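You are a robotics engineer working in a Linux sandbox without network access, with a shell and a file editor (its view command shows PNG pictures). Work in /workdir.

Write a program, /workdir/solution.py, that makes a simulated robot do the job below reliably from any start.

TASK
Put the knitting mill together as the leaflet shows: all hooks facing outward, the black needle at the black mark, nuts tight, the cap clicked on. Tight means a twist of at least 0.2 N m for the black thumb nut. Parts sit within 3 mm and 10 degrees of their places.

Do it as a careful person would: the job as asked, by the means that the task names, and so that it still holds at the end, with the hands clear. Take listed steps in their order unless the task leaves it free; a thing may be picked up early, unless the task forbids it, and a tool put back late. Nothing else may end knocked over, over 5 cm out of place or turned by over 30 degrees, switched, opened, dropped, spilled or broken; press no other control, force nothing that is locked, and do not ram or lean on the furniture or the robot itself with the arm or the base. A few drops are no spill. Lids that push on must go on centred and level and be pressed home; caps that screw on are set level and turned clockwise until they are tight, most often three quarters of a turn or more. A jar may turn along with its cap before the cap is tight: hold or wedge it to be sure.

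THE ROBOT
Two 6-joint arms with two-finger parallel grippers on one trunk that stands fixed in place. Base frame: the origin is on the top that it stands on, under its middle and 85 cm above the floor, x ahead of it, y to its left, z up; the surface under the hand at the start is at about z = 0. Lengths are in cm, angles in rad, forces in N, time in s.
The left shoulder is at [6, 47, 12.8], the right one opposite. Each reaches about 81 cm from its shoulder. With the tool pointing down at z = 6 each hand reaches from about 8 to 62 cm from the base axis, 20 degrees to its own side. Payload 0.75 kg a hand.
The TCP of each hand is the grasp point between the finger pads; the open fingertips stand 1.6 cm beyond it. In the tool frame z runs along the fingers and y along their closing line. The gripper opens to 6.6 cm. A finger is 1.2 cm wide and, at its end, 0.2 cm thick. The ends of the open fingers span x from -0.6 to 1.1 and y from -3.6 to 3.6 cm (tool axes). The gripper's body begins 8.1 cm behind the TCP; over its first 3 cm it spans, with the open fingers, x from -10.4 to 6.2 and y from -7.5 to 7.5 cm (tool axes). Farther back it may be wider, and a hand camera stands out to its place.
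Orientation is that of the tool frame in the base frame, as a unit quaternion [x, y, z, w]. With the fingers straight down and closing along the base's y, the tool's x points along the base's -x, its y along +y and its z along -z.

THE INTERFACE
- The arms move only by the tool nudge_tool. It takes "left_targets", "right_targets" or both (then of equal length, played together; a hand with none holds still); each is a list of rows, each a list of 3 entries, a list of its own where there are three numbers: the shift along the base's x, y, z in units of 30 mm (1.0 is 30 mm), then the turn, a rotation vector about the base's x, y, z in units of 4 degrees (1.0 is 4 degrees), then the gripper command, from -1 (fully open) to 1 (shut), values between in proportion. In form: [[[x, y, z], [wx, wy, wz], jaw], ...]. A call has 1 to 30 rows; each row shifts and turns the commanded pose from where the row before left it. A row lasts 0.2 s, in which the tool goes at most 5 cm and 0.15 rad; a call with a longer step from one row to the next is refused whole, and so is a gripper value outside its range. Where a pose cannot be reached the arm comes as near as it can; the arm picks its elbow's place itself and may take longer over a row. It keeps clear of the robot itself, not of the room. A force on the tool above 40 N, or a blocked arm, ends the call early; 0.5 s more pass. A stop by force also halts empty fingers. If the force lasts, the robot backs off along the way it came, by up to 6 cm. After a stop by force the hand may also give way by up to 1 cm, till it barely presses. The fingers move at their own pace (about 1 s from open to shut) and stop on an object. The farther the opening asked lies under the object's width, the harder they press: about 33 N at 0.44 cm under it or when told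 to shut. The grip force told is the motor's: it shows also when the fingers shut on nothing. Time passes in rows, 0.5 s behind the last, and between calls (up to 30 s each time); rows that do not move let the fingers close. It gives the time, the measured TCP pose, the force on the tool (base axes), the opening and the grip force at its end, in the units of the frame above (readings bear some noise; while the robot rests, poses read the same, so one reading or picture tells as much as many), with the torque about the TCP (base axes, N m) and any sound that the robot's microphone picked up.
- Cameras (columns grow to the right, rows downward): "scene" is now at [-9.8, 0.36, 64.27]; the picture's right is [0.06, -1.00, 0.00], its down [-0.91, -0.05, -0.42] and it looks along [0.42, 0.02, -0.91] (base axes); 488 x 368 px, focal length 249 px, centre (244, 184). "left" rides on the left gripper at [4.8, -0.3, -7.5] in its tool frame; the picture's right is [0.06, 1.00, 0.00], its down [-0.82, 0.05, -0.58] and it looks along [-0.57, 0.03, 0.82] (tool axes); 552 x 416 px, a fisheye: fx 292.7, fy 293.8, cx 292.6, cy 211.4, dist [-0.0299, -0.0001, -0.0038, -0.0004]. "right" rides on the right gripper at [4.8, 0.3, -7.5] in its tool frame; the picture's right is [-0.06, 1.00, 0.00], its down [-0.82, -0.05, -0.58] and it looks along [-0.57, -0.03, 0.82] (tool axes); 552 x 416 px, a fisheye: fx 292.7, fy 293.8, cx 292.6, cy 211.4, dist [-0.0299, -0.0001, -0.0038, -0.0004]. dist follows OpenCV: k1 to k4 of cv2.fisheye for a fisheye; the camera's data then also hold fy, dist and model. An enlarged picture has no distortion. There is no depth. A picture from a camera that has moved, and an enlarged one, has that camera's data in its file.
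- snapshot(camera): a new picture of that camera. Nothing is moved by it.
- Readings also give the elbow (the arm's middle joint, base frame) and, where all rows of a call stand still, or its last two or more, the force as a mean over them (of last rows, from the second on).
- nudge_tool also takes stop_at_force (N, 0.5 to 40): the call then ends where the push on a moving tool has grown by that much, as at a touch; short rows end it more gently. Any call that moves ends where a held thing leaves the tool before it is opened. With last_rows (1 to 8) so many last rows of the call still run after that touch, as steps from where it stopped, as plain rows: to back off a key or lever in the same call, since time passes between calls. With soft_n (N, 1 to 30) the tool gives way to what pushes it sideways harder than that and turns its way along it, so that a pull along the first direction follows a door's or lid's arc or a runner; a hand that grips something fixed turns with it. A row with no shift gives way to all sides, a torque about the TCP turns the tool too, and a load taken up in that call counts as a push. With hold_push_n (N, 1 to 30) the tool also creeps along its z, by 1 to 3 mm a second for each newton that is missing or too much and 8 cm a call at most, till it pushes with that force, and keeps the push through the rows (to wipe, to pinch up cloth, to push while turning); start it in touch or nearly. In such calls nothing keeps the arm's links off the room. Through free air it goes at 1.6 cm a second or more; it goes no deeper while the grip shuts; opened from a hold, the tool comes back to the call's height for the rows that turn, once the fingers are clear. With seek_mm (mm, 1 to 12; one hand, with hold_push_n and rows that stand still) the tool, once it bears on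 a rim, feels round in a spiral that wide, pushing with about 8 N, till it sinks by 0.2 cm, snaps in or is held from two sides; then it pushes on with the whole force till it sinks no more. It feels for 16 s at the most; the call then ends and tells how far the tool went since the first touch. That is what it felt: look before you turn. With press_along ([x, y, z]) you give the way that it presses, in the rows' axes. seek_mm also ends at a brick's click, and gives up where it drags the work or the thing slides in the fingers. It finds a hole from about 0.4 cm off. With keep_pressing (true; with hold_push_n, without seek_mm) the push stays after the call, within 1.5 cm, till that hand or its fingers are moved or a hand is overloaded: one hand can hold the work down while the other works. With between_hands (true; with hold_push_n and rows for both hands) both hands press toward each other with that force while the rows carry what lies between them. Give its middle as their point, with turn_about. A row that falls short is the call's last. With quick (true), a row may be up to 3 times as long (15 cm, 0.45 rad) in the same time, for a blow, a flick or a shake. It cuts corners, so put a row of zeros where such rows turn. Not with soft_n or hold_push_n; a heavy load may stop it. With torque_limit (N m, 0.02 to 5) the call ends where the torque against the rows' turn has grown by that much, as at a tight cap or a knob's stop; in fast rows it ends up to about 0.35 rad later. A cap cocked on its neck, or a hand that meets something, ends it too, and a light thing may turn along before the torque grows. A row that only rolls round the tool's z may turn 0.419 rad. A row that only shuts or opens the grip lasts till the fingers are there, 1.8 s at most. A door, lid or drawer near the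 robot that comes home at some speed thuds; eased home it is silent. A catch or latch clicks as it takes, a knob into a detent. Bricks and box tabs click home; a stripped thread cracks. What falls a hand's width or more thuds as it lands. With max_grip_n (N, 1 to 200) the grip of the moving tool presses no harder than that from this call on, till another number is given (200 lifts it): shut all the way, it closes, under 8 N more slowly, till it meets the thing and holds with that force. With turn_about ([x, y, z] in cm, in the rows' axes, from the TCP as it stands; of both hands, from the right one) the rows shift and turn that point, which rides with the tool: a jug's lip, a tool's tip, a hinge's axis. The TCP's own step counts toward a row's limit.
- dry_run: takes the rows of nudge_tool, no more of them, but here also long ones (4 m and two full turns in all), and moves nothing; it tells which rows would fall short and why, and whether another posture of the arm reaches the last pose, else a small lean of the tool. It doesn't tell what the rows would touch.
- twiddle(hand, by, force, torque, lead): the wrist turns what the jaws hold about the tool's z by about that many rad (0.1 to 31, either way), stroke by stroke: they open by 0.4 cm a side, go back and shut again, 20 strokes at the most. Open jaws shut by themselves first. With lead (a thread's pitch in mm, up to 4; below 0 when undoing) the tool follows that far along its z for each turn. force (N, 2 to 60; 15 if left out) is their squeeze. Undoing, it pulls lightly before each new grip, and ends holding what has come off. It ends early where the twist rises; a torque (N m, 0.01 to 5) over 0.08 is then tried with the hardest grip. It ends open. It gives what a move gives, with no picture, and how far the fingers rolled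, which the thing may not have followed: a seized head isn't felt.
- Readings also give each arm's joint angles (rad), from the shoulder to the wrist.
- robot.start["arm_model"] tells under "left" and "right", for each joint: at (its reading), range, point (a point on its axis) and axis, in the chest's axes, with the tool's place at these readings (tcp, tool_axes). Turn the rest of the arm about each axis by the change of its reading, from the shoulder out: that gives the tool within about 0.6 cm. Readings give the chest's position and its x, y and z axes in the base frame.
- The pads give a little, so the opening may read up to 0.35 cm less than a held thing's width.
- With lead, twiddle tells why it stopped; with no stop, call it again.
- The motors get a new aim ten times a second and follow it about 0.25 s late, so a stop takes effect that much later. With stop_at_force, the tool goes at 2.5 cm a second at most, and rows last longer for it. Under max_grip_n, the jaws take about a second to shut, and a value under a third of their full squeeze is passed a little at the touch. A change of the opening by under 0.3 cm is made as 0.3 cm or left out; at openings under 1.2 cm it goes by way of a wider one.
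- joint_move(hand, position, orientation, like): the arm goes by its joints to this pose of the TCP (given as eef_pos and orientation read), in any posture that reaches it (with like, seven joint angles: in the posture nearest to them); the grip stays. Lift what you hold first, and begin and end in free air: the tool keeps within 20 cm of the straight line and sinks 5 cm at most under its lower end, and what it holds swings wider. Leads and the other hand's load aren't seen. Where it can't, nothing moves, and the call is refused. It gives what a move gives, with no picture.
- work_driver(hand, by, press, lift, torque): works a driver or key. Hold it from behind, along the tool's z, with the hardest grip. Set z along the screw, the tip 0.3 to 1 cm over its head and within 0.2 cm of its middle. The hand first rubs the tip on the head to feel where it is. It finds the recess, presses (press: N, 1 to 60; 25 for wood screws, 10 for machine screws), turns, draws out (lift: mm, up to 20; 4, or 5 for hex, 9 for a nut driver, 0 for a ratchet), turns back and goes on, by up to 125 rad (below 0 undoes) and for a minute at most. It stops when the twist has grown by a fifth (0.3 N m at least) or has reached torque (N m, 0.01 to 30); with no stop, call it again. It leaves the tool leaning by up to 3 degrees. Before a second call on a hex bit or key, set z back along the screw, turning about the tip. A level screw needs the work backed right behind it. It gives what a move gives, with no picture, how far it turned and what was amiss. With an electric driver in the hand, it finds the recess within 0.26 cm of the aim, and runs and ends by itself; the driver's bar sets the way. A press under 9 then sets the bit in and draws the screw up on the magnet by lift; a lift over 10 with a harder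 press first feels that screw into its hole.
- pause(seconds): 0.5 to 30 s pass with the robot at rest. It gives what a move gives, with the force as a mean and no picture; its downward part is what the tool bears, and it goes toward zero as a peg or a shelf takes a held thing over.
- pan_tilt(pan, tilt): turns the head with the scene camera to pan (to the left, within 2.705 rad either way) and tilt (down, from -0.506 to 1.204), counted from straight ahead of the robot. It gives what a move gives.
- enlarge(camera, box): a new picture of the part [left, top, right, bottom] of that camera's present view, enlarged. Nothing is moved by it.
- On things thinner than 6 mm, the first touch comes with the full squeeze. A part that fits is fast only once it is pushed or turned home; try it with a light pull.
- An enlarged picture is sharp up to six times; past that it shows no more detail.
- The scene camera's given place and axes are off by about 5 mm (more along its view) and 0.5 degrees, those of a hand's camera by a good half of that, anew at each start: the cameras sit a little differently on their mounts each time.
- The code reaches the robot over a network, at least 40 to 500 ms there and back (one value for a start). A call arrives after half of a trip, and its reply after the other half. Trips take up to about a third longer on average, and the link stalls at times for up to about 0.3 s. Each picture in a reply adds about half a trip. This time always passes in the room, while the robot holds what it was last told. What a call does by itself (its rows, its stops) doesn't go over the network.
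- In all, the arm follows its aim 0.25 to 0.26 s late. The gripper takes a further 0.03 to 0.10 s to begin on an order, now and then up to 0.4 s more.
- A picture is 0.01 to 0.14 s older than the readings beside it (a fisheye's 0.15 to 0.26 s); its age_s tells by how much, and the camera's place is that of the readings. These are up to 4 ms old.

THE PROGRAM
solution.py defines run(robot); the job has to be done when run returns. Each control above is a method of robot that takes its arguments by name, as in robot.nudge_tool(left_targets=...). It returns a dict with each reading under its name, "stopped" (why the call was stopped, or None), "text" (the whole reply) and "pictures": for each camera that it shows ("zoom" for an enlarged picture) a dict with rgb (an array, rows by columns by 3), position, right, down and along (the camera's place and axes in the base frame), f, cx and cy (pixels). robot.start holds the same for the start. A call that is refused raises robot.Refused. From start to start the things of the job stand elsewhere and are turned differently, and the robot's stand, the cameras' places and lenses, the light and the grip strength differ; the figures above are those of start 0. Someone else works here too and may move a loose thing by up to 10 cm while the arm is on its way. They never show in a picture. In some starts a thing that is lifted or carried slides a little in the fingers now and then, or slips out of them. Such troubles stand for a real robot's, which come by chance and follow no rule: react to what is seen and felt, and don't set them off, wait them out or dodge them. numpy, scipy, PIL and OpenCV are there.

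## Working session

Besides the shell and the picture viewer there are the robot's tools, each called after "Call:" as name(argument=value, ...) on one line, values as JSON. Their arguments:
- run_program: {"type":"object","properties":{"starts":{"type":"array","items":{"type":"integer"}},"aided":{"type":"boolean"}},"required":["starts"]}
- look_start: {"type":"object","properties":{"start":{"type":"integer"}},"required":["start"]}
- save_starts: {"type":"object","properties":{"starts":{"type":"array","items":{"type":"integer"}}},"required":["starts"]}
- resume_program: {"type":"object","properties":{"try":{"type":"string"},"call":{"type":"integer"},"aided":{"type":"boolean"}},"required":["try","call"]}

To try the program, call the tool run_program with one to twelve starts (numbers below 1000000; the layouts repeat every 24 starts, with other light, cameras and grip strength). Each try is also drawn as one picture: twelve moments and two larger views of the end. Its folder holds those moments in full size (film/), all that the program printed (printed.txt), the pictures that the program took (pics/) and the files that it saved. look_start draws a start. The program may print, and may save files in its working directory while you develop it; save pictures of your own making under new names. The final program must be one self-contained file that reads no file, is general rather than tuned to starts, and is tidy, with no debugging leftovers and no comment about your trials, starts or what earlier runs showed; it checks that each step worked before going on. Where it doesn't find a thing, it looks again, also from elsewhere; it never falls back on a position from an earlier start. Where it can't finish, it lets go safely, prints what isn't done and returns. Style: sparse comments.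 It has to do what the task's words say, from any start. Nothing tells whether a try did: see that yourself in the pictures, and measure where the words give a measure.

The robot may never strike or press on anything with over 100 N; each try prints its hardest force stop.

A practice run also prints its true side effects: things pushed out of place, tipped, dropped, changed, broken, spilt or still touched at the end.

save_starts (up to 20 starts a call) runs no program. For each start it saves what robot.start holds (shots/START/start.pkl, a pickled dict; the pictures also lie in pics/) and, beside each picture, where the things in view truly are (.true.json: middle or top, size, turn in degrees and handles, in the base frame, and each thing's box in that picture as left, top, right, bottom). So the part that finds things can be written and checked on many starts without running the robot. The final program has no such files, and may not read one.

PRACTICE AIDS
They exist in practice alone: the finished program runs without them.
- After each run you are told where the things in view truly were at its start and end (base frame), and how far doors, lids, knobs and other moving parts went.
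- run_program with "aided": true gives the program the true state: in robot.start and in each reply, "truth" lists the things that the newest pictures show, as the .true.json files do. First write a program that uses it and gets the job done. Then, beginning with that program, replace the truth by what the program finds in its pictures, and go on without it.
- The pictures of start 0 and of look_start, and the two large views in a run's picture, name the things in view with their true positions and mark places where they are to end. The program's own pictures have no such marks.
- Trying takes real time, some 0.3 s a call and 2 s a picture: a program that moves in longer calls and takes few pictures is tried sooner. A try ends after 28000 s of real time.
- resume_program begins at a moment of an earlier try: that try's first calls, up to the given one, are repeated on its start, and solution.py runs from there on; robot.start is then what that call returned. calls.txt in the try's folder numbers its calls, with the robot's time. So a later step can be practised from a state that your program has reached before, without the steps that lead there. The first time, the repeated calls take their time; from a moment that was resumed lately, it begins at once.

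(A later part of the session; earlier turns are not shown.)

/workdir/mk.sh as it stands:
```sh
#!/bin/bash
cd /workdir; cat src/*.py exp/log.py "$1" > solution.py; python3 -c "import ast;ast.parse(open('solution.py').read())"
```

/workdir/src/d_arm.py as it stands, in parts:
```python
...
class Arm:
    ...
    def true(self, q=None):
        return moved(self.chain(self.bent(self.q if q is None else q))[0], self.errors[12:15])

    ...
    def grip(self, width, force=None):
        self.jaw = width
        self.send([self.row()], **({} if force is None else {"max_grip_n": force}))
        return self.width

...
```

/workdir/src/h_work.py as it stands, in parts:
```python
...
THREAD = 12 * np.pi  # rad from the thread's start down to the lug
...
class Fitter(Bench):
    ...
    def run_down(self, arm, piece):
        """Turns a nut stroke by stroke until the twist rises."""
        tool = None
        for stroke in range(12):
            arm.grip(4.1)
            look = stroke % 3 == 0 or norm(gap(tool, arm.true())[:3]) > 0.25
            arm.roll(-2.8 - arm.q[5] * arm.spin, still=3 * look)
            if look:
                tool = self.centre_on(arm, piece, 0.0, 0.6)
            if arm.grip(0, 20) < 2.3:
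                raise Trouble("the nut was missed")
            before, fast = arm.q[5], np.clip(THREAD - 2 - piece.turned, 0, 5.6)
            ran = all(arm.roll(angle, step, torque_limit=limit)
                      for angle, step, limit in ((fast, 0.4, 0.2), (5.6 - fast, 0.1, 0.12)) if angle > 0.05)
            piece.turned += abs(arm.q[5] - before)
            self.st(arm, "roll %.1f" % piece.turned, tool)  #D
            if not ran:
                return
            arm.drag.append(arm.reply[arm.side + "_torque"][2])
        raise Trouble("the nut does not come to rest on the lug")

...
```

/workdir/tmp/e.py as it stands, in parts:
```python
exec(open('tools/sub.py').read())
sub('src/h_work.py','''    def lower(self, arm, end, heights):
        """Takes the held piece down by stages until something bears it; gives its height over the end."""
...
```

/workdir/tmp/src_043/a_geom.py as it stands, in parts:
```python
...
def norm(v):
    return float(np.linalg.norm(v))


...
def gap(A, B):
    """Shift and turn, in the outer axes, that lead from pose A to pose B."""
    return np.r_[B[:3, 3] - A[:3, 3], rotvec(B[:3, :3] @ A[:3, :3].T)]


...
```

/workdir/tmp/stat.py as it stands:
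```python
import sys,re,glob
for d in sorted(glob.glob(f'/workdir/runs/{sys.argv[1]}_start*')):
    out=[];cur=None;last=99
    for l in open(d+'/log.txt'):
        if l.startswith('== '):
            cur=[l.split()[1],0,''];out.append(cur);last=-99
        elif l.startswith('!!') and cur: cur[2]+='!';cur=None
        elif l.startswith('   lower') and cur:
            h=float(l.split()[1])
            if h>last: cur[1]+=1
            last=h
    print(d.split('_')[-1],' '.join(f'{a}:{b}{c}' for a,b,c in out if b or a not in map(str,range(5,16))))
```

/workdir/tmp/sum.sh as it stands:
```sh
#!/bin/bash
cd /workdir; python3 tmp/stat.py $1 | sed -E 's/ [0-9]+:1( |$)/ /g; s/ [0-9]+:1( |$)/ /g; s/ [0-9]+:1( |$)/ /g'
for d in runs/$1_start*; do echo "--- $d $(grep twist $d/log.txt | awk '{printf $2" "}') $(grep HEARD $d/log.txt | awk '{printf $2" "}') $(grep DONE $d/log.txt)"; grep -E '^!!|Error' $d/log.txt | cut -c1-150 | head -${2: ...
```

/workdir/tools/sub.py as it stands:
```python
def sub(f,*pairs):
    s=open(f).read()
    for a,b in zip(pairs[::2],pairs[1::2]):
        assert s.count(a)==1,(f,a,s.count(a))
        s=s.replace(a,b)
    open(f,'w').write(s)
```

```bash
cd /workdir && python3 - <<'P'
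exec(open('tools/sub.py').read())
sub('src/h_work.py',
'''        """Turns a nut stroke by stroke until the twist rises."""''',
'''        """Turns a nut stroke by stroke until the twist rises or the fingers slide round it."""''',
'''            if arm.grip(0, 20) < 2.3:
''','''            width = arm.grip(0, 20)
            if width < 2.3:
''',
'((fast, 0.4, 0.2), (5.6 - fast, 0.1, 0.12))','((fast, 0.4, 0.2), (min(5.6 - fast, 3.2), 0.1, 0.12))',
'''            if not ran:
                return
            arm.drag''','''            slid = arm.width < width - 0.04 or norm(gap(tool, arm.true())[:2]) > 0.3
            if not ran or (slid and piece.turned > THREAD - 1):
                return
            arm.drag''')
P
./mk.sh exp/e22.py; rm -rf tmp/src_046; cp -r src tmp/src_046; rm -f runs/043_start{31,39,40,42,43,49,53}/views.pkl
```

```text
(no output)
```

Call:
run_program(starts=[48,50,51,52,54,55,56,57,58,59,60,61])

```text
start 48: the program ran to its end; ended at 1231 s after 681 calls; force stops 0; side effects: none; picture: runs/046_start48/film.png
truly, at the start (base frame, cm): yellow gear ring middle [32.4, 31.1, 1.4], turned -71.0 degrees; teal clamp ring middle [24.8, -24.0, 1.4], turned -50.0 degrees; black hook needle middle [11.0, 21.4, 4.5], turned -180.0 degrees; blue hook needle middle [11.0, 17.8, 4.5], turned -180.0 degrees; blue hook needle middle [11.0, 14.2, 4.5], turned -180.0 degrees; blue hook needle middle [11.0, -17.8, 4.5], turned -180.0 degrees; blue hook needle middle [11.0, -21.4, 4.5], turned -180.0 degrees; blue hook needle middle [11.0, -25.0, 4.5], turned -180.0 degrees; blue hook needle middle [11.0, -28.6, 4.5], turned -180.0 degrees; blue hook needle middle [11.0, -32.2, 4.5], turned -180.0 degrees; blue hook needle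 middle [11.0, 32.2, 4.5], turned -180.0 degrees; blue hook needle middle [11.0, 28.6, 4.5], turned -180.0 degrees; blue hook needle middle [11.0, 25.0, 4.5], turned -180.0 degrees; white crank wheel middle [10.9, -2.8, 4.2], turned -90.0 degrees; green yarn guide middle [19.4, 24.0, 1.5], turned -78.0 degrees; orange row counter middle [-0.1, 26.0, 1.1], turned 157.0 degrees
truly, at the end (base frame, cm): yellow gear ring middle [23.5, 0.0, 3.0], turned -73.0 degrees; teal clamp ring middle [23.6, -0.1, 4.4], turned -61.0 degrees; black hook needle middle [18.6, 0.1, 8.1], turned 178.0 degrees; blue hook needle middle [26.2, 4.3, 8.1], turned 59.0 degrees; blue hook needle middle [28.0, 2.4, 8.1], turned 28.0 degrees; blue hook needle middle [28.7, -0.1, 8.1], turned -2.0 degrees; blue hook needle middle [27.9, -2.7, 8.1], turned -32.0 degrees; blue hook needle middle [26.0, -4.4, 8.1], turned -62.0 degrees; blue hook needle middle [23.5, -5.1, 8.1], turned -92.0 degrees; blue hook needle middle [21.0, -4.4, 8.1], turned -122.0 degrees; blue hook needle middle [19.2, -2.5, 8.1], turned -151.0 degrees; blue hook needle middle [19.2, 2.6, 8.1], turned 148.0 degrees; blue hook needle middle [21.2, 4.4, 8.1], turned 118.0 degrees; blue hook needle middle [23.7, 5.0, 8.1], turned 88.0 degrees; white crank wheel middle [17.4, -7.0, 5.6], turned -92.0 degrees; green yarn guide middle [30.0, 4.2, 6.6], turned 33.0 degrees

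start 50: the program ran to its end; ended at 1290 s after 703 calls; force stops 0; side effects: none; picture: runs/046_start50/film.png
truly, at the start (base frame, cm): yellow gear ring middle [27.2, 29.3, 1.6], turned 92.0 degrees; teal clamp ring middle [24.8, -24.0, 1.4], turned -50.0 degrees; black hook needle middle [11.0, 21.4, 4.5], turned 180.0 degrees; blue hook needle middle [11.0, 17.8, 4.5], turned 180.0 degrees; blue hook needle middle [11.0, 14.2, 4.5], turned 180.0 degrees; blue hook needle middle [11.0, -14.2, 4.5], turned 180.0 degrees; blue hook needle middle [11.0, -17.8, 4.5], turned 180.0 degrees; blue hook needle middle [11.0, -21.4, 4.5], turned 180.0 degrees; blue hook needle middle [11.0, -25.0, 4.5], turned 180.0 degrees; blue hook needle middle [11.0, -28.6, 4.5], turned 180.0 degrees; blue hook needle middle [11.0, -32.2, 4.5], turned 180.0 degrees; blue hook needle middle [11.0, 32.2, 4.5], turned 180.0 degrees; blue hook needle middle [11.0, 28.6, 4.5], turned 180.0 degrees; blue hook needle middle [11.0, 25.0, 4.5], turned 180.0 degrees; white crank wheel middle [10.9, -2.8, 4.2], turned -90.0 degrees; green yarn guide middle [28.4, 17.2, 1.5], turned 159.0 degrees
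truly, at the end (base frame, cm): yellow gear ring middle [23.5, 0.2, 3.0], turned 110.0 degrees; teal clamp ring middle [23.6, 0.2, 4.4], turned -62.0 degrees; black hook needle middle [18.5, 0.4, 8.1], turned 175.0 degrees; blue hook needle middle [26.2, 4.4, 8.1], turned 58.0 degrees; blue hook needle middle [28.0, 2.5, 8.1], turned 28.0 degrees; blue hook needle middle [28.5, 0.0, 8.1], turned -3.0 degrees; blue hook needle middle [27.7, -2.5, 8.1], turned -33.0 degrees; blue hook needle middle [25.9, -4.3, 8.1], turned -63.0 degrees; blue hook needle middle [23.3, -4.9, 8.1], turned -93.0 degrees; blue hook needle middle [20.8, -4.1, 8.1], turned -122.0 degrees; blue hook needle middle [19.0, -2.2, 8.1], turned -152.0 degrees; blue hook needle middle [19.2, 2.8, 8.1], turned 148.0 degrees; blue hook needle middle [21.2, 4.6, 8.1], turned 118.0 degrees; blue hook needle middle [23.7, 5.2, 8.1], turned 88.0 degrees; white crank wheel middle [17.3, -6.7, 5.6], turned -92.0 degrees; green yarn guide middle [30.0, 4.3, 6.6], turned 33.0 degrees

start 51: the program ran to its end; ended at 2570 s after 1333 calls; force stops 0; side effects: none; picture: runs/046_start51/film.png
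truly, at the start (base frame, cm): yellow gear ring middle [23.3, 29.5, 1.6], turned 127.0 degrees; teal clamp ring middle [24.8, -24.0, 1.4], turned -50.0 degrees; black hook needle middle [11.0, 21.4, 4.5], turned 180.0 degrees; blue hook needle middle [11.0, 17.8, 4.5], turned 180.0 degrees; blue hook needle middle [11.0, 14.2, 4.5], turned 180.0 degrees; blue hook needle middle [11.0, -14.2, 4.5], turned 180.0 degrees; blue hook needle middle [11.0, -17.8, 4.5], turned 180.0 degrees; blue hook needle middle [11.0, -21.4, 4.5], turned 180.0 degrees; blue hook needle middle [11.0, -25.0, 4.5], turned 180.0 degrees; blue hook needle middle [11.0, -28.6, 4.5], turned 180.0 degrees; blue hook needle middle [11.0, -32.2, 4.5], turned 180.0 degrees; blue hook needle middle [11.0, 32.2, 4.5], turned 180.0 degrees; blue hook needle middle [11.0, 28.6, 4.5], turned 180.0 degrees; blue hook needle middle [11.0, 25.0, 4.5], turned 180.0 degrees; white crank wheel middle [10.9, -2.8, 4.2], turned -90.0 degrees; green yarn guide middle [40.2, 20.8, 0.6], turned 92.0 degrees
truly, at the end (base frame, cm): yellow gear ring middle [23.4, -0.2, 3.0], turned 43.0 degrees; teal clamp ring middle [23.5, -0.1, 4.4], turned -63.0 degrees; black hook needle middle [18.5, 0.2, 8.1], turned 176.0 degrees; blue hook needle middle [28.5, -0.3, 8.1], turned -3.0 degrees; blue hook needle middle [27.7, -2.8, 8.1], turned -33.0 degrees; blue hook needle middle [28.9, -29.1, 4.5], turned 136.0 degrees; blue hook needle middle [21.2, 4.4, 8.1], turned 117.0 degrees; blue hook needle middle [25.8, -4.6, 8.1], turned -63.0 degrees; blue hook needle middle [23.3, -5.1, 8.1], turned -93.0 degrees; blue hook needle middle [19.0, -2.3, 8.1], turned -153.0 degrees; blue hook needle middle [20.8, -4.3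, 8.1], turned -123.0 degrees; blue hook needle middle [23.8, 4.9, 8.1], turned 87.0 degrees; blue hook needle middle [26.2, 4.1, 8.1], turned 57.0 degrees; blue hook needle middle [28.0, 2.3, 8.1], turned 27.0 degrees; white crank wheel middle [10.9, -2.8, 4.2], turned -90.0 degrees; green yarn guide middle [40.2, 20.8, 0.6], turned 92.0 degrees
Traceback (most recent call last):
  File "solution.py", line 1919, in run
    try: body(B,robot)
         ~~~~^^^^^^^^^
  File "solution.py", line 1951, in body
    B.assemble()
    ~~~~~~~~~~^^
  File "solution.py", line 1857, in assemble
    raise Trouble(f"the {seat.part.name} could not be fitted")
<run_path>.Trouble: the blue needle could not be fitted

start 52: the program ran to its end; ended at 1406 s after 741 calls; force stops 0; side effects: none; picture: runs/046_start52/film.png
truly, at the start (base frame, cm): yellow gear ring middle [31.6, 26.0, 1.6], turned 78.0 degrees; teal clamp ring middle [24.8, -24.0, 1.4], turned -50.0 degrees; black hook needle middle [11.0, 21.4, 4.5], turned 180.0 degrees; blue hook needle middle [11.0, 17.8, 4.5], turned 180.0 degrees; blue hook needle middle [11.0, 14.2, 4.5], turned 180.0 degrees; blue hook needle middle [11.0, -25.0, 4.5], turned 180.0 degrees; blue hook needle middle [11.0, -28.6, 4.5], turned 180.0 degrees; blue hook needle middle [11.0, -32.2, 4.5], turned 180.0 degrees; blue hook needle middle [11.0, 32.2, 4.5], turned 180.0 degrees; blue hook needle middle [11.0, 28.6, 4.5], turned 180.0 degrees; blue hook needle middle [11.0, 25.0, 4.5], turned 180.0 degrees; white crank wheel middle [10.9, -2.8, 4.2], turned -90.0 degrees; green yarn guide middle [21.2, 24.6, 1.5], turned 4.0 degrees; orange row counter middle [1.6, 34.6, 1.1], turned 154.0 degrees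; black thumb nut middle [11.1, 9.2, 1.7], turned -90.0 degrees; black thumb nut middle [11.1, 4.0, 1.7], turned -90.0 degrees
truly, at the end (base frame, cm): yellow gear ring middle [23.6, -0.1, 3.0], turned -5.0 degrees; teal clamp ring middle [23.6, -0.1, 4.4], turned -62.0 degrees; black hook needle middle [18.5, 0.1, 8.1], turned 177.0 degrees; blue hook needle middle [26.3, 4.1, 8.1], turned 57.0 degrees; blue hook needle middle [28.1, 2.1, 8.1], turned 27.0 degrees; blue hook needle middle [28.6, -0.3, 8.1], turned -2.0 degrees; blue hook needle middle [27.9, -2.8, 8.1], turned -33.0 degrees; blue hook needle middle [25.9, -4.6, 8.1], turned -63.0 degrees; blue hook needle middle [23.3, -5.2, 8.1], turned -93.0 degrees; blue hook needle middle [20.9, -4.4, 8.1], turned -123.0 degrees; blue hook needle middle [19.1, -2.4, 8.1], turned -153.0 degrees; blue hook needle middle [19.3, 2.6, 8.1], turned 147.0 degrees; blue hook needle middle [21.2, 4.3, 8.1], turned 117.0 degrees; blue hook needle middle [23.8, 4.9, 8.1], turned 88.0 degrees; white crank wheel middle [17.3, -6.9, 5.6], turned -93.0 degrees; green yarn guide middle [30.1, 4.0, 6.6], turned 32.0 degrees

start 54: the program ran to its end; ended at 1367 s after 763 calls; force stops 0; side effects: none; picture: runs/046_start54/film.png
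truly, at the start (base frame, cm): yellow gear ring middle [25.3, 36.7, 1.3], turned -172.0 degrees; teal clamp ring middle [24.8, -24.0, 1.4], turned -50.0 degrees; black hook needle middle [11.0, 21.4, 4.5], turned 180.0 degrees; blue hook needle middle [11.0, 17.8, 4.5], turned 180.0 degrees; blue hook needle middle [11.0, 14.2, 4.5], turned 180.0 degrees; blue hook needle middle [11.0, -14.2, 4.5], turned 180.0 degrees; blue hook needle middle [11.0, -17.8, 4.5], turned 180.0 degrees; blue hook needle middle [11.0, -21.4, 4.5], turned 180.0 degrees; blue hook needle middle [11.0, -25.0, 4.5], turned 180.0 degrees; blue hook needle middle [11.0, -28.6, 4.5], turned 180.0 degrees; blue hook needle middle [11.0, -32.2, 4.5], turned 180.0 degrees; blue hook needle middle [11.0, 32.2, 4.5], turned 180.0 degrees; blue hook needle middle [11.0, 28.6, 4.5], turned 180.0 degrees; blue hook needle middle [11.0, 25.0, 4.5], turned 180.0 degrees; white crank wheel middle [10.9, -2.8, 4.2], turned -90.0 degrees; green yarn guide middle [35.4, 23.9, 1.2], turned -68.0 degrees
truly, at the end (base frame, cm): yellow gear ring middle [23.8, 0.0, 3.0], turned 155.0 degrees; teal clamp ring middle [23.9, -0.1, 4.4], turned -63.0 degrees; black hook needle middle [18.8, 0.2, 8.1], turned 178.0 degrees; blue hook needle middle [26.6, 4.2, 8.1], turned 58.0 degrees; blue hook needle middle [28.4, 2.3, 8.1], turned 27.0 degrees; blue hook needle middle [28.9, -0.3, 8.1], turned -3.0 degrees; blue hook needle middle [28.1, -2.8, 8.1], turned -32.0 degrees; blue hook needle middle [26.2, -4.5, 8.1], turned -63.0 degrees; blue hook needle middle [23.7, -5.1, 8.1], turned -93.0 degrees; blue hook needle middle [21.2, -4.3, 8.1], turned -122.0 degrees; blue hook needle middle [19.4, -2.3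, 8.1], turned -153.0 degrees; blue hook needle middle [19.6, 2.6, 8.1], turned 147.0 degrees; blue hook needle middle [21.6, 4.4, 8.1], turned 117.0 degrees; blue hook needle middle [24.1, 5.0, 8.1], turned 88.0 degrees; white crank wheel middle [17.5, -6.9, 5.6], turned -93.0 degrees; green yarn guide middle [30.4, 4.1, 6.6], turned 33.0 degrees

start 55: the program ran to its end; ended at 1462 s after 783 calls; force stops 0; side effects: none; picture: runs/046_start55/film.png
truly, at the start (base frame, cm): yellow gear ring middle [22.8, 37.4, 1.3], turned 39.0 degrees; teal clamp ring middle [24.8, -24.0, 1.4], turned -50.0 degrees; black hook needle middle [11.1, 21.4, 4.5], turned 180.0 degrees; blue hook needle middle [11.0, 17.8, 4.5], turned 180.0 degrees; blue hook needle middle [11.0, 14.2, 4.5], turned 180.0 degrees; blue hook needle middle [11.0, -14.2, 4.5], turned 180.0 degrees; blue hook needle middle [11.0, -17.8, 4.5], turned 180.0 degrees; blue hook needle middle [11.0, -21.4, 4.5], turned 180.0 degrees; blue hook needle middle [11.0, -25.0, 4.5], turned 180.0 degrees; blue hook needle middle [11.0, -28.6, 4.5], turned 180.0 degrees; blue hook needle middle [11.0, -32.2, 4.5], turned 180.0 degrees; blue hook needle middle [11.1, 32.2, 4.5], turned 180.0 degrees; blue hook needle middle [11.1, 28.6, 4.5], turned 180.0 degrees; blue hook needle middle [11.1, 25.0, 4.5], turned 180.0 degrees; white crank wheel middle [10.9, -2.8, 4.2], turned -90.0 degrees; green yarn guide middle [24.6, 15.3, 1.5], turned -111.0 degrees
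truly, at the end (base frame, cm): yellow gear ring middle [24.0, 0.4, 3.0], turned -45.0 degrees; teal clamp ring middle [23.9, 0.3, 4.4], turned -62.0 degrees; black hook needle middle [18.9, 0.5, 8.1], turned 178.0 degrees; blue hook needle middle [26.6, 4.6, 8.1], turned 58.0 degrees; blue hook needle middle [28.4, 2.6, 8.1], turned 28.0 degrees; blue hook needle middle [29.0, 0.1, 8.1], turned -2.0 degrees; blue hook needle middle [28.2, -2.4, 8.1], turned -32.0 degrees; blue hook needle middle [26.3, -4.1, 8.1], turned -62.0 degrees; blue hook needle middle [23.8, -4.8, 8.1], turned -92.0 degrees; blue hook needle middle [21.2, -4.0, 8.1], turned -122.0 degrees; blue hook needle middle [19.4, -2.1, 8.1], turned -152.0 degrees; blue hook needle middle [19.6, 3.0, 8.1], turned 148.0 degrees; blue hook needle middle [21.6, 4.8, 8.1], turned 118.0 degrees; blue hook needle middle [24.1, 5.3, 8.1], turned 88.0 degrees; white crank wheel middle [17.6, -6.6, 5.6], turned -94.0 degrees; green yarn guide middle [30.3, 4.4, 6.5], turned 33.0 degrees

start 56: the program ran to its end; ended at 1190 s after 751 calls; force stops 0; side effects: none; picture: runs/046_start56/film.png
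truly, at the start (base frame, cm): yellow gear ring middle [33.0, 32.5, 1.3], turned 67.0 degrees; teal clamp ring middle [24.8, -24.0, 1.4], turned -50.0 degrees; black hook needle middle [11.0, 21.4, 4.5], turned -180.0 degrees; blue hook needle middle [11.0, 17.8, 4.5], turned -180.0 degrees; blue hook needle middle [11.0, 14.2, 4.5], turned -180.0 degrees; blue hook needle middle [11.0, -25.0, 4.5], turned -180.0 degrees; blue hook needle middle [11.0, -28.6, 4.5], turned -180.0 degrees; blue hook needle middle [11.0, -32.2, 4.5], turned -180.0 degrees; blue hook needle middle [11.0, 32.2, 4.5], turned -180.0 degrees; blue hook needle middle [11.0, 28.6, 4.5], turned -180.0 degrees; blue hook needle middle [11.0, 25.0, 4.5], turned -180.0 degrees; white crank wheel middle [10.9, -2.8, 4.2], turned -90.0 degrees; green yarn guide middle [19.2, 17.4, 1.5], turned 124.0 degrees; orange row counter middle [2.3, 30.5, 1.1], turned -87.0 degrees; black thumb nut middle [11.1, 9.2, 1.7], turned -90.0 degrees; black thumb nut middle [11.1, 4.0, 1.7], turned -90.0 degrees
truly, at the end (base frame, cm): yellow gear ring middle [24.0, 0.2, 3.0], turned 65.0 degrees; teal clamp ring middle [23.9, 0.1, 4.4], turned -62.0 degrees; black hook needle middle [18.9, 0.4, 8.1], turned 178.0 degrees; blue hook needle middle [26.6, 4.4, 8.1], turned 58.0 degrees; blue hook needle middle [28.3, 2.6, 8.1], turned 28.0 degrees; blue hook needle middle [29.0, 0.0, 8.1], turned -2.0 degrees; blue hook needle middle [28.1, -2.5, 8.1], turned -32.0 degrees; blue hook needle middle [26.3, -4.3, 8.1], turned -62.0 degrees; blue hook needle middle [23.8, -4.8, 8.1], turned -92.0 degrees; blue hook needle middle [21.2, -4.1, 8.1], turned -122.0 degrees; blue hook needle middle [19.5, -2.2,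 8.1], turned -152.0 degrees; blue hook needle middle [19.6, 2.9, 8.1], turned 148.0 degrees; blue hook needle middle [21.6, 4.7, 8.1], turned 118.0 degrees; blue hook needle middle [24.0, 5.2, 8.1], turned 87.0 degrees; white crank wheel middle [17.7, -6.7, 5.6], turned -91.0 degrees; green yarn guide middle [30.3, 4.3, 6.5], turned 33.0 degrees
truly, parts that move: eyelet press lever turns from 0 (shut) to 50 (open) degrees: -0 at the start, -0 to -0 on the way, -0 at the end

start 57: the program ran to its end; ended at 1326 s after 736 calls; force stops 0; side effects: none; picture: runs/046_start57/film.png
truly, at the start (base frame, cm): yellow gear ring middle [24.7, 36.7, 1.3], turned 17.0 degrees; teal clamp ring middle [24.8, -24.0, 1.4], turned -50.0 degrees; black hook needle middle [11.0, 21.4, 4.5], turned 180.0 degrees; blue hook needle middle [11.0, 17.8, 4.5], turned 180.0 degrees; blue hook needle middle [11.0, 14.2, 4.5], turned 180.0 degrees; blue hook needle middle [11.0, -14.2, 4.5], turned 180.0 degrees; blue hook needle middle [11.0, -17.8, 4.5], turned 180.0 degrees; blue hook needle middle [11.0, -21.4, 4.5], turned 180.0 degrees; blue hook needle middle [11.0, -25.0, 4.5], turned 180.0 degrees; blue hook needle middle [11.0, -28.6, 4.5], turned 180.0 degrees; blue hook needle middle [11.0, -32.2, 4.5], turned 180.0 degrees; blue hook needle middle [11.0, 32.2, 4.5], turned 180.0 degrees; blue hook needle middle [11.0, 28.6, 4.5], turned 180.0 degrees; blue hook needle middle [11.0, 25.0, 4.5], turned 180.0 degrees; white crank wheel middle [10.9, -2.8, 4.2], turned -90.0 degrees; green yarn guide middle [27.0, 20.9, 1.5], turned -62.0 degrees
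truly, at the end (base frame, cm): yellow gear ring middle [23.7, 0.2, 3.0], turned -65.0 degrees; teal clamp ring middle [23.7, 0.1, 4.4], turned -62.0 degrees; black hook needle middle [18.6, 0.2, 8.1], turned 177.0 degrees; blue hook needle middle [26.3, 4.4, 8.1], turned 59.0 degrees; blue hook needle middle [28.1, 2.5, 8.1], turned 28.0 degrees; blue hook needle middle [28.7, 0.0, 8.1], turned -2.0 degrees; blue hook needle middle [27.9, -2.6, 8.1], turned -32.0 degrees; blue hook needle middle [26.0, -4.3, 8.1], turned -62.0 degrees; blue hook needle middle [23.5, -4.9, 8.1], turned -92.0 degrees; blue hook needle middle [21.0, -4.2, 8.1], turned -122.0 degrees; blue hook needle middle [19.2, -2.2, 8.1], turned -152.0 degrees; blue hook needle middle [19.4, 2.8, 8.1], turned 148.0 degrees; blue hook needle middle [21.3, 4.5, 8.1], turned 118.0 degrees; blue hook needle middle [23.7, 5.2, 8.1], turned 88.0 degrees; white crank wheel middle [17.4, -6.8, 5.6], turned -92.0 degrees; green yarn guide middle [30.1, 4.3, 6.6], turned 33.0 degrees

start 58: the program ran to its end; ended at 1681 s after 731 calls; force stops 0; side effects: none; picture: runs/046_start58/film.png
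truly, at the start (base frame, cm): yellow gear ring middle [29.9, 29.2, 1.6], turned 166.0 degrees; teal clamp ring middle [24.8, -24.0, 1.4], turned -50.0 degrees; black hook needle middle [11.0, 21.4, 4.5], turned 180.0 degrees; blue hook needle middle [11.0, 17.8, 4.5], turned 180.0 degrees; blue hook needle middle [11.0, 14.2, 4.5], turned 180.0 degrees; blue hook needle middle [11.0, -17.8, 4.5], turned 180.0 degrees; blue hook needle middle [11.0, -21.4, 4.5], turned 180.0 degrees; blue hook needle middle [11.0, -25.0, 4.5], turned 180.0 degrees; blue hook needle middle [11.0, -28.6, 4.5], turned 180.0 degrees; blue hook needle middle [11.0, -32.2, 4.5], turned 180.0 degrees; blue hook needle middle [11.0, 32.2, 4.5], turned 180.0 degrees; blue hook needle middle [11.0, 28.6, 4.5], turned 180.0 degrees; blue hook needle middle [11.0, 25.0, 4.5], turned 180.0 degrees; white crank wheel middle [10.9, -2.8, 4.2], turned -90.0 degrees; green yarn guide middle [35.3, -7.6, 1.2], turned -14.0 degrees; orange row counter middle [2.1, 19.2, 1.1], turned 119.0 degrees
truly, at the end (base frame, cm): yellow gear ring middle [23.7, 0.3, 3.0], turned 85.0 degrees; teal clamp ring middle [23.9, 0.1, 4.4], turned -61.0 degrees; black hook needle middle [18.8, 0.3, 8.1], turned 179.0 degrees; blue hook needle middle [26.4, 4.5, 8.1], turned 59.0 degrees; blue hook needle middle [28.2, 2.6, 8.1], turned 29.0 degrees; blue hook needle middle [28.8, 0.1, 8.1], turned -1.0 degrees; blue hook needle middle [28.1, -2.4, 8.1], turned -31.0 degrees; blue hook needle middle [26.2, -4.2, 8.1], turned -61.0 degrees; blue hook needle middle [23.7, -4.9, 8.1], turned -91.0 degrees; blue hook needle middle [21.2, -4.2, 8.1], turned -121.0 degrees; blue hook needle middle [19.4, -2.3, 8.1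], turned -151.0 degrees; blue hook needle middle [19.5, 2.8, 8.1], turned 149.0 degrees; blue hook needle middle [21.4, 4.6, 8.1], turned 119.0 degrees; blue hook needle middle [23.9, 5.3, 8.1], turned 89.0 degrees; white crank wheel middle [17.6, -6.9, 5.6], turned -91.0 degrees; green yarn guide middle [30.2, 4.4, 6.6], turned 34.0 degrees

start 59: the program ran to its end; ended at 1245 s after 699 calls; force stops 0; side effects: none; picture: runs/046_start59/film.png
truly, at the start (base frame, cm): yellow gear ring middle [27.4, 31.6, 1.6], turned -136.0 degrees; teal clamp ring middle [24.8, -24.0, 1.4], turned -50.0 degrees; black hook needle middle [11.0, 21.4, 4.5], turned 180.0 degrees; blue hook needle middle [11.0, 17.8, 4.5], turned 180.0 degrees; blue hook needle middle [11.0, 14.2, 4.5], turned 180.0 degrees; blue hook needle middle [11.0, -14.2, 4.5], turned 180.0 degrees; blue hook needle middle [11.0, -17.8, 4.5], turned 180.0 degrees; blue hook needle middle [11.0, -21.4, 4.5], turned 180.0 degrees; blue hook needle middle [11.0, -25.0, 4.5], turned 180.0 degrees; blue hook needle middle [11.0, -28.6, 4.5], turned 180.0 degrees; blue hook needle middle [11.0, -32.2, 4.5], turned 180.0 degrees; blue hook needle middle [11.0, 32.2, 4.5], turned 180.0 degrees; blue hook needle middle [11.0, 28.6, 4.5], turned 180.0 degrees; blue hook needle middle [11.0, 25.0, 4.5], turned 180.0 degrees; white crank wheel middle [10.9, -2.8, 4.2], turned -90.0 degrees; green yarn guide middle [39.1, 19.5, 0.6], turned 148.0 degrees
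truly, at the end (base frame, cm): yellow gear ring middle [23.6, -0.3, 3.0], turned 142.0 degrees; teal clamp ring middle [23.7, -0.3, 4.4], turned -62.0 degrees; black hook needle middle [18.6, -0.1, 8.1], turned 177.0 degrees; blue hook needle middle [26.3, 4.0, 8.1], turned 58.0 degrees; blue hook needle middle [28.1, 2.0, 8.1], turned 28.0 degrees; blue hook needle middle [28.7, -0.5, 8.1], turned -2.0 degrees; blue hook needle middle [27.9, -3.0, 8.1], turned -32.0 degrees; blue hook needle middle [26.1, -4.8, 8.1], turned -62.0 degrees; blue hook needle middle [23.5, -5.3, 8.1], turned -92.0 degrees; blue hook needle middle [20.9, -4.6, 8.1], turned -122.0 degrees; blue hook needle middle [19.2, -2.7, 8.1], turned -152.0 degrees; blue hook needle middle [19.4, 2.4, 8.1], turned 148.0 degrees; blue hook needle middle [21.3, 4.1, 8.1], turned 118.0 degrees; blue hook needle middle [23.9, 4.7, 8.1], turned 88.0 degrees; white crank wheel middle [17.4, -7.2, 5.6], turned -93.0 degrees; green yarn guide middle [30.0, 3.8, 6.5], turned 33.0 degrees

start 60: the program ran to its end; ended at 183 s after 150 calls; force stops 9, the hardest at 53 N; side effects: none; picture: runs/046_start60/film.png
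truly, at the start (base frame, cm): yellow gear ring middle [31.5, 31.3, 1.4], turned 103.0 degrees; teal clamp ring middle [24.8, -24.0, 1.4], turned -50.0 degrees; black hook needle middle [11.0, 21.4, 4.5], turned 180.0 degrees; blue hook needle middle [11.0, 17.8, 4.5], turned 180.0 degrees; blue hook needle middle [11.0, 14.2, 4.5], turned 180.0 degrees; blue hook needle middle [11.0, -21.4, 4.5], turned 180.0 degrees; blue hook needle middle [11.0, -25.0, 4.5], turned 180.0 degrees; blue hook needle middle [11.0, -28.6, 4.5], turned 180.0 degrees; blue hook needle middle [11.0, -32.2, 4.5], turned 180.0 degrees; blue hook needle middle [11.0, 32.2, 4.5], turned 180.0 degrees; blue hook needle middle [11.0, 28.6, 4.5], turned 180.0 degrees; blue hook needle middle [11.0, 25.0, 4.5], turned 180.0 degrees; white crank wheel middle [10.9, -2.8, 4.2], turned -90.0 degrees; green yarn guide middle [31.5, 15.8, 5.1], turned 180.0 degrees; orange row counter middle [0.9, 25.4, 1.1], turned 124.0 degrees; black thumb nut middle [11.1, 9.2, 1.7], turned -90.0 degrees
truly, at the end (base frame, cm): yellow gear ring middle [29.8, 4.1, 10.8], turned 113.0 degrees; teal clamp ring middle [24.8, -24.0, 1.4], turned -50.0 degrees; black hook needle middle [11.1, 21.4, 4.5], turned -180.0 degrees; blue hook needle middle [11.1, 17.8, 4.5], turned -180.0 degrees; blue hook needle middle [11.1, 14.2, 4.5], turned 180.0 degrees; blue hook needle middle [11.1, -14.2, 4.5], turned 180.0 degrees; blue hook needle middle [11.1, -17.8, 4.5], turned 180.0 degrees; blue hook needle middle [11.1, -21.4, 4.5], turned 180.0 degrees; blue hook needle middle [11.1, -25.0, 4.5], turned 180.0 degrees; blue hook needle middle [11.1, -28.6, 4.5], turned 180.0 degrees; blue hook needle middle [11.1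, -32.2, 4.5], turned 180.0 degrees; blue hook needle middle [11.1, 32.2, 4.5], turned 180.0 degrees; blue hook needle middle [11.1, 28.6, 4.5], turned 180.0 degrees; blue hook needle middle [11.1, 25.0, 4.5], turned 180.0 degrees; white crank wheel middle [10.9, -2.8, 4.2], turned -90.0 degrees; green yarn guide middle [31.7, 16.2, 5.1], turned 179.0 degrees
Traceback (most recent call last):
  File "solution.py", line 1919, in run
    try: body(B,robot)
         ~~~~^^^^^^^^^
  File "solution.py", line 1951, in body
    B.assemble()
    ~~~~~~~~~~^^
  File "solution.py", line 1857, in assemble
    raise Trouble(f"the {seat.part.name} could not be fitted")
<run_path>.Trouble: the teal clamp ring could not be fitted

start 61: the program ran to its end; ended at 1396 s after 847 calls; force stops 0; side effects: none; picture: runs/046_start61/film.png
truly, at the start (base frame, cm): yellow gear ring middle [21.2, 31.2, 1.6], turned -9.0 degrees; teal clamp ring middle [24.8, -24.0, 1.4], turned -50.0 degrees; black hook needle middle [11.0, 21.4, 4.5], turned -180.0 degrees; blue hook needle middle [11.0, 17.8, 4.5], turned -180.0 degrees; blue hook needle middle [11.0, 14.2, 4.5], turned -180.0 degrees; blue hook needle middle [11.0, -14.2, 4.5], turned -180.0 degrees; blue hook needle middle [11.0, -17.8, 4.5], turned -180.0 degrees; blue hook needle middle [11.0, -21.4, 4.5], turned -180.0 degrees; blue hook needle middle [11.0, -25.0, 4.5], turned -180.0 degrees; blue hook needle middle [11.0, -28.6, 4.5], turned -180.0 degrees; blue hook needle middle [11.0, -32.2, 4.5], turned -180.0 degrees; blue hook needle middle [11.0, 32.2, 4.5], turned -180.0 degrees; blue hook needle middle [11.0, 28.6, 4.5], turned -180.0 degrees; blue hook needle middle [11.0, 25.0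, 4.5], turned -180.0 degrees; white crank wheel middle [10.9, -2.8, 4.2], turned -90.0 degrees; green yarn guide middle [36.1, 24.4, 1.1], turned -69.0 degrees
truly, at the end (base frame, cm): yellow gear ring middle [23.9, 0.1, 3.0], turned 8.0 degrees; teal clamp ring middle [23.9, 0.2, 4.4], turned -62.0 degrees; black hook needle middle [18.8, 0.3, 8.1], turned 178.0 degrees; blue hook needle middle [26.5, 4.4, 8.1], turned 58.0 degrees; blue hook needle middle [28.3, 2.4, 8.1], turned 28.0 degrees; blue hook needle middle [28.9, -0.1, 8.1], turned -2.0 degrees; blue hook needle middle [28.2, -2.6, 8.1], turned -32.0 degrees; blue hook needle middle [26.2, -4.4, 8.1], turned -62.0 degrees; blue hook needle middle [23.7, -5.0, 8.1], turned -92.0 degrees; blue hook needle middle [21.2, -4.2, 8.1], turned -122.0 degrees; blue hook needle middle [19.4, -2.3, 8.1], turned -152.0 degrees; blue hook needle middle [19.6, 2.8, 8.1], turned 148.0 degrees; blue hook needle middle [21.5, 4.5, 8.1], turned 118.0 degrees; blue hook needle middle [24.0, 5.1, 8.1], turned 88.0 degrees; white crank wheel middle [17.6, -6.9, 5.6], turned -92.0 degrees; green yarn guide middle [30.3, 4.2, 6.5], turned 33.0 degrees
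```

```bash
cd /workdir; tmp/sum.sh 046 | head -150
```

```text
start48 7:1 15:1 
start50 7:1 15:1 
start51 0:0! 1:2 9:1 
start52 7:1 15:1 
start54 0:0! 7:1 15:1 
start55 7:1 15:1 
start56 7:1 15:1 
start57 1:2 2:2 10:1 18:1 
start58 7:1 15:1 17:0 17:0 17:0 17:0 17:0 19:0! 19:0 
start59 7:1 15:1 
start60 1:0!
start61 7:1 15:1 
--- runs/046_start48 0.29 0.31  snap  DONE 0 t 1225.5 calls 679
--- runs/046_start50 0.31 0.32  snap  DONE 0 t 1284.0 calls 701
--- runs/046_start51 0.26 0.24 0.24 0.29 0.31   
!! the yellow gear ring slipped from the fingers t 142.9 call 56 [['stopped in row 3 (left hand): the held thing left the tool; the commanded pose is 
!! the blue needle is not where it was t 954.3 call 485 [[], []]
!! the blue needle is not where it was t 989.0 call 507 [[], []]
!! the blue needle is not where it was t 1023.9 call 529 [[], []]
!! the blue needle is not where it was t 1054.6 call 550 [[], []]
!! the blue needle is not where it was t 1135.8 call 596 [[], []]
!! the blue needle is not where it was t 1165.7 call 617 [[], []]
!! the blue needle is not where it was t 1252.4 call 665 [[], []]
--- runs/046_start52 0.29 0.29  snap  DONE 0 t 1399.6 calls 739
--- runs/046_start54 0.30 0.32  snap  DONE 0 t 1360.3 calls 761
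!! the yellow gear ring is not where it was t 118.2 call 51 [[], []]
--- runs/046_start55 0.31 0.26 0.26 0.20  snap  DONE 0 t 1455.7 calls 781
--- runs/046_start56 0.29 0.27 0.30  snap  DONE 0 t 1185.7 calls 749
--- runs/046_start57 0.30 0.31  snap  DONE 0 t 1319.9 calls 734
--- runs/046_start58 0.30 0.30  snap  DONE 0 t 1672.9 calls 729
!! no grip is found for the green yarn guide t 1437.2 call 661 [[], []]
--- runs/046_start59 0.29 0.32  snap  DONE 0 t 1239.9 calls 697
--- runs/046_start60   
!! the left arm was stopped on its way: stopped in row 6 (left hand): the force on the tool passed its limit at 40 N (the readings are from after the 
!! the left arm was stopped on its way: stopped in row 4 (left hand): the force on the tool passed its limit at 40 N (the readings are from after the 
!! the left arm was stopped on its way: stopped in row 4 (left hand): the force on the tool passed its limit at 49 N (the readings are from after the 
!! the left arm was stopped on its way: stopped in row 4 (left hand): the force on the tool passed its limit at 51 N (the readings are from after the 
!! the left arm was stopped on its way: None t 156.8 call 87 [['left hand out of reach, approached as far as the arm can: row 1 (row 1: joint 5 at its
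!! the left arm was stopped on its way: stopped in row 3 (left hand): the force on the tool passed its limit at 44 N (the readings are from after the 
!! the left arm was stopped on its way: stopped in row 4 (left hand): the force on the tool passed its limit at 40 N (the readings are from after the 
!! the left arm was stopped on its way: stopped in row 4 (left hand): the force on the tool passed its limit at 52 N (the readings are from after the 
--- runs/046_start61 0.29 0.22 0.20 0.27  snap  DONE 0 t 1391.7 calls 845
```

```bash
cd /workdir; cat runs/046_start60/log.txt | cut -c1-220 | head -120; ls runs/046_start60
```

```text
   [0 scene]
   [1 scene]
   [2 scene]
   [3 scene]
  rack 0.52 [11.74 23.46] uuauuu
   [4 scene]
  rack 0.55 [ 12.12 -22.99] uuuuuu
   [5 scene]
  spot yellow gear ring 0.80 [31.76 31.59  1.66]
   [6 scene]
  spot teal clamp ring 0.95 [ 25.76 -23.78   1.37]
  spot teal clamp ring 0.20 [ 38.71 -46.85   4.9 ]
   [7 scene]
  spot white crank wheel 0.76 [11.65 -2.5   3.91]
   [8 scene]
  spot red cap 0.95 [ 10.54 -10.39   1.55]
   [9 scene]
  spot orange row counter 0.95 [ 1.32 25.57  1.08]
   [10 scene]
  spot green yarn guide 0.75 [32.71 16.47  4.96]
   [11 scene]
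  spot black thumb nut 0.84 [11.56  9.43  1.88]
  spot black thumb nut 0.81 [11.56  4.24  2.  ]
yellow gear ring [313.3 310.8   9.7  -4.5   3.9  -0.5]
teal clamp ring [ 248.9 -241.7    9.    -0.9    0.2  129.8]
white crank wheel [108.6 -27.9   8.9   0.3  -0.3 -89. ]
red cap [  97.7 -106.4    9.    -0.1   -0.1   -0.5]
orange row counter [  8.9 253.6  -0.1  -0.3   0.6 123.6]
green yarn guide [305.  158.1   9.   -0.1   0.1  -0.7]
black thumb nut [110.7  91.9   9.   -0.1  -0.   -0.2]
black thumb nut [110.6  39.9   9.1   0.    0.1   1.1]
   mill 0.75 n 535 [-2.4 -0.7  0.7  0.6 -0.2  0.9]
   [12 calib]
   mill 0.64 n 479 [-0.4  1.2 -0.7  0.5  0.4  0.1]
   [13 calib]
   mill 0.66 n 469 [-0.2 -0.   0.6  0.  -0.2 -0. ]
   [14 calib]
   mill 0.68 n 549 [-0.3 -0.  -0.1 -0.1 -0.1 -0.1]
   [15 calib]
   mill 0.51 n 369 [-0.6 -0.   0.3 -0.1  0.1  0. ]
   [16 calib]
   mill 0.70 n 259 [ 0.4 -0.5  2.3 -0.4  0.1  0. ]
   [17 calib]
   mill 0.70 n 308 [-0.4 -0.1  0.9 -0.1  0.  -0.2]
   [18 calib]
  gain [1.   1.   0.96] [0.99 1.   0.96]
   mill 0.65 n 472 [10.8 -7.5 -6.5 -1.6 -3.6 -0.9]
   [19 calib]
   mill 0.62 n 460 [-0.  -1.4 -0.7 -0.4  0.4  0. ]
   [20 calib]
   mill 0.63 n 450 [ 0.3 -0.7  0.7 -0.2 -0.2 -0. ]
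   [21 calib]
   mill 0.59 n 495 [ 0.   0.5 -0.4  0.2  0.  -0.1]
   [22 calib]
   mill 0.58 n 427 [-0.6 -0.6 -0.7 -0.2 -0.1 -0. ]
   [23 calib]
   mill 0.44 n 152 [ 0.5 -0.7  2.8 -0.2  0.   0. ]
   [24 calib]
   mill 0.54 n 225 [ 0.1 -1.  -0.1 -0.2 -0.1  0.1]
   [25 calib]
  gain [1.04 1.   0.94] [0.99 1.   0.96]
# ck seat 0 call 49
== 0 yellow gear ring left cost 0.38 t 102.6 call 49  yaw/lean [(-10, 6), (-9, 0)]
   [26 yellow gear ring]
  leaning 0.79 against 0.74
  rival 0.17 against 0.80
  inspect 0.80 0.48 0.94 [ 1.6  2.9 -3.5  0.8  0.2  0. ]
    sink 0.9 [[-1.3, 1.2, 9.0]] [ 0.  -0.2  0.2]
    sink 0.0 [[-0.3, -0.7, -0.8]] [-0.1 -0.2  0.3]
  at grasp [-1.  -0.7 -1.5  0.2  0.5 -0.2]
  width 1.03 [-0.3 -0.4 -1.9  0.2  0.3  0. ]
   [27 wide]
   mill 0.60 n 264 [ 0.1 -0.2 -0.  -0.1 -0.4 -0. ]
  in hand 0.72 0.48 [ 0.3 -0.7 -0.2 -0.5  0.1  0.8] slid 0.73 [ 0.1 -0.8 -0.6 -0.5  0.4  1. ] width 1.03
    sink 0.5 [[-0.3, 0.7, 3.2]] [-0.2  0.1  0.1]
    sink 0.0 [[-0.2, -0.8, -0.3]] [-0.1  0.2  0. ]
    sink 0.0 [[1.3, -1.1, -0.7]] [-0.  -0.2 -0. ]
    sink 0.0 [[0.0, -0.8, -1.6]] [-0.2 -0.1  0. ]
    sink 0.0 [[-0.2, -0.4, -1.8]] [-0.2 -0.1  0. ]
   lower 4.60 [-1.5  0.9 44.5  0.1  0.3 -0.1] [-0.7, 0.2, 1.8] []
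   lower 4.25 [ 0.2 -0.2 42.6 -0.1  0.   0.2] [0.6, -3.4, 3.8] []
   lower 3.95 [-0.1  1.4 38.1  0.3  0.1  0.1] [-0.8, 2.5, 0.9] []
   [28 yellow gear ring]
   margin []
  check 0.63 0.22 0.94 [-2.  -0.3 50.7  6.1 -0.1 -1.6]
# ck seat 1 call 70
== 1 teal clamp ring right cost 0.63 t 135.4 call 70  yaw/lean [(130, 1), (121, 0)]
!! the left arm was stopped on its way: stopped in row 6 (left hand): the force on the tool passed its limit at 40 N (the readings are from after the stop); the commanded pose is now the measured one t 137.7 call 71 [['s
# ck seat 1 call 71
!! the left arm was stopped on its way: stopped in row 4 (left hand): the force on the tool passed its limit at 40 N (the readings are from after the stop); the commanded pose is now the measured one t 142.7 call 75 [['s
# ck seat 1 call 75
!! the left arm was stopped on its way: stopped in row 4 (left hand): the force on the tool passed its limit at 49 N (the readings are from after the stop); the commanded pose is now the measured one t 147.7 call 79 [['s
# ck seat 1 call 79
!! the left arm was stopped on its way: stopped in row 4 (left hand): the force on the tool passed its limit at 51 N (the readings are from after the stop); the commanded pose is now the measured one t 152.7 call 83 [['s
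# ck seat 1 call 83
!! the left arm was stopped on its way: None t 156.8 call 87 [['left hand out of reach, approached as far as the arm can: row 1 (row 1: joint 5 at its end'], []]
# ck seat 1 call 87
!! the left arm was stopped on its way: stopped in row 3 (left hand): the force on the tool passed its limit at 44 N (the readings are from after the stop); the commanded pose is now the measured one t 159.9 call 90 [['s
# ck seat 1 call 90
!! the left arm was stopped on its way: stopped in row 4 (left hand): the force on the tool passed its limit at 40 N (the readings are from after the stop); the commanded pose is now the measured one t 163.0 call 93 [['s
# ck seat 1 call 93
!! the left arm was stopped on its way: stopped in row 4 (left hand): the force on the tool passed its limit at 52 N (the readings are from after the stop); the commanded pose is now the measured one t 166.0 call 96 [['s
# ck seat 1 call 96
!! the left arm was stopped on its way: stopped in row 4 (left hand): the force on the tool passed its limit at 53 N (the readings are from after the stop); the commanded pose is now the measured one t 168.9 call 99 [['s
# ck seat 1 call 99
!! the left arm was stopped on its way: stopped in row 3 (left hand): the force on the tool passed its limit at 40 N (the readings are from after the stop); the commanded pose is now the measured one t 171.8 call 102 [['
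# ck seat 1 call 102
   [29 scene]
   [30 scene]
  track 0.02 [-2.8  1.6 -0.   0.  -0.  -2. ]
   [31 scene]
  track 0.18 [84.  62.3  0.   0.  -0.  -5.8]
!! the mill's base is not to be seen t 176.8 call 108 [[], []]
# ck seat 1 call 108
   [32 scene]
   [33 scene]
  track 0.02 [-2.7  3.6 -0.  -0.  -0.  -0.4]
   [34 scene]
  track 0.06 [89.9 64.  -0.  -0.  -0.  -1.4]
!! the mill's base is not to be seen t 176.8 call 111 [[], []]
calls.txt
ck102.pkl
ck108.pkl
ck111.pkl
ck114.pkl
ck117.pkl
ck120.pkl
ck123.pkl
ck126.pkl
ck129.pkl
ck132.pkl
ck135.pkl
ck138.pkl
ck141.pkl
ck144.pkl
ck147.pkl
ck150.pkl
ck49.pkl
ck70.pkl
ck71.pkl
ck75.pkl
ck79.pkl
ck83.pkl
ck87.pkl
ck90.pkl
ck93.pkl
ck96.pkl
ck99.pkl
film
film.png
lag.pkl
log.txt
pics
printed.txt
solution.py
views.pkl
```

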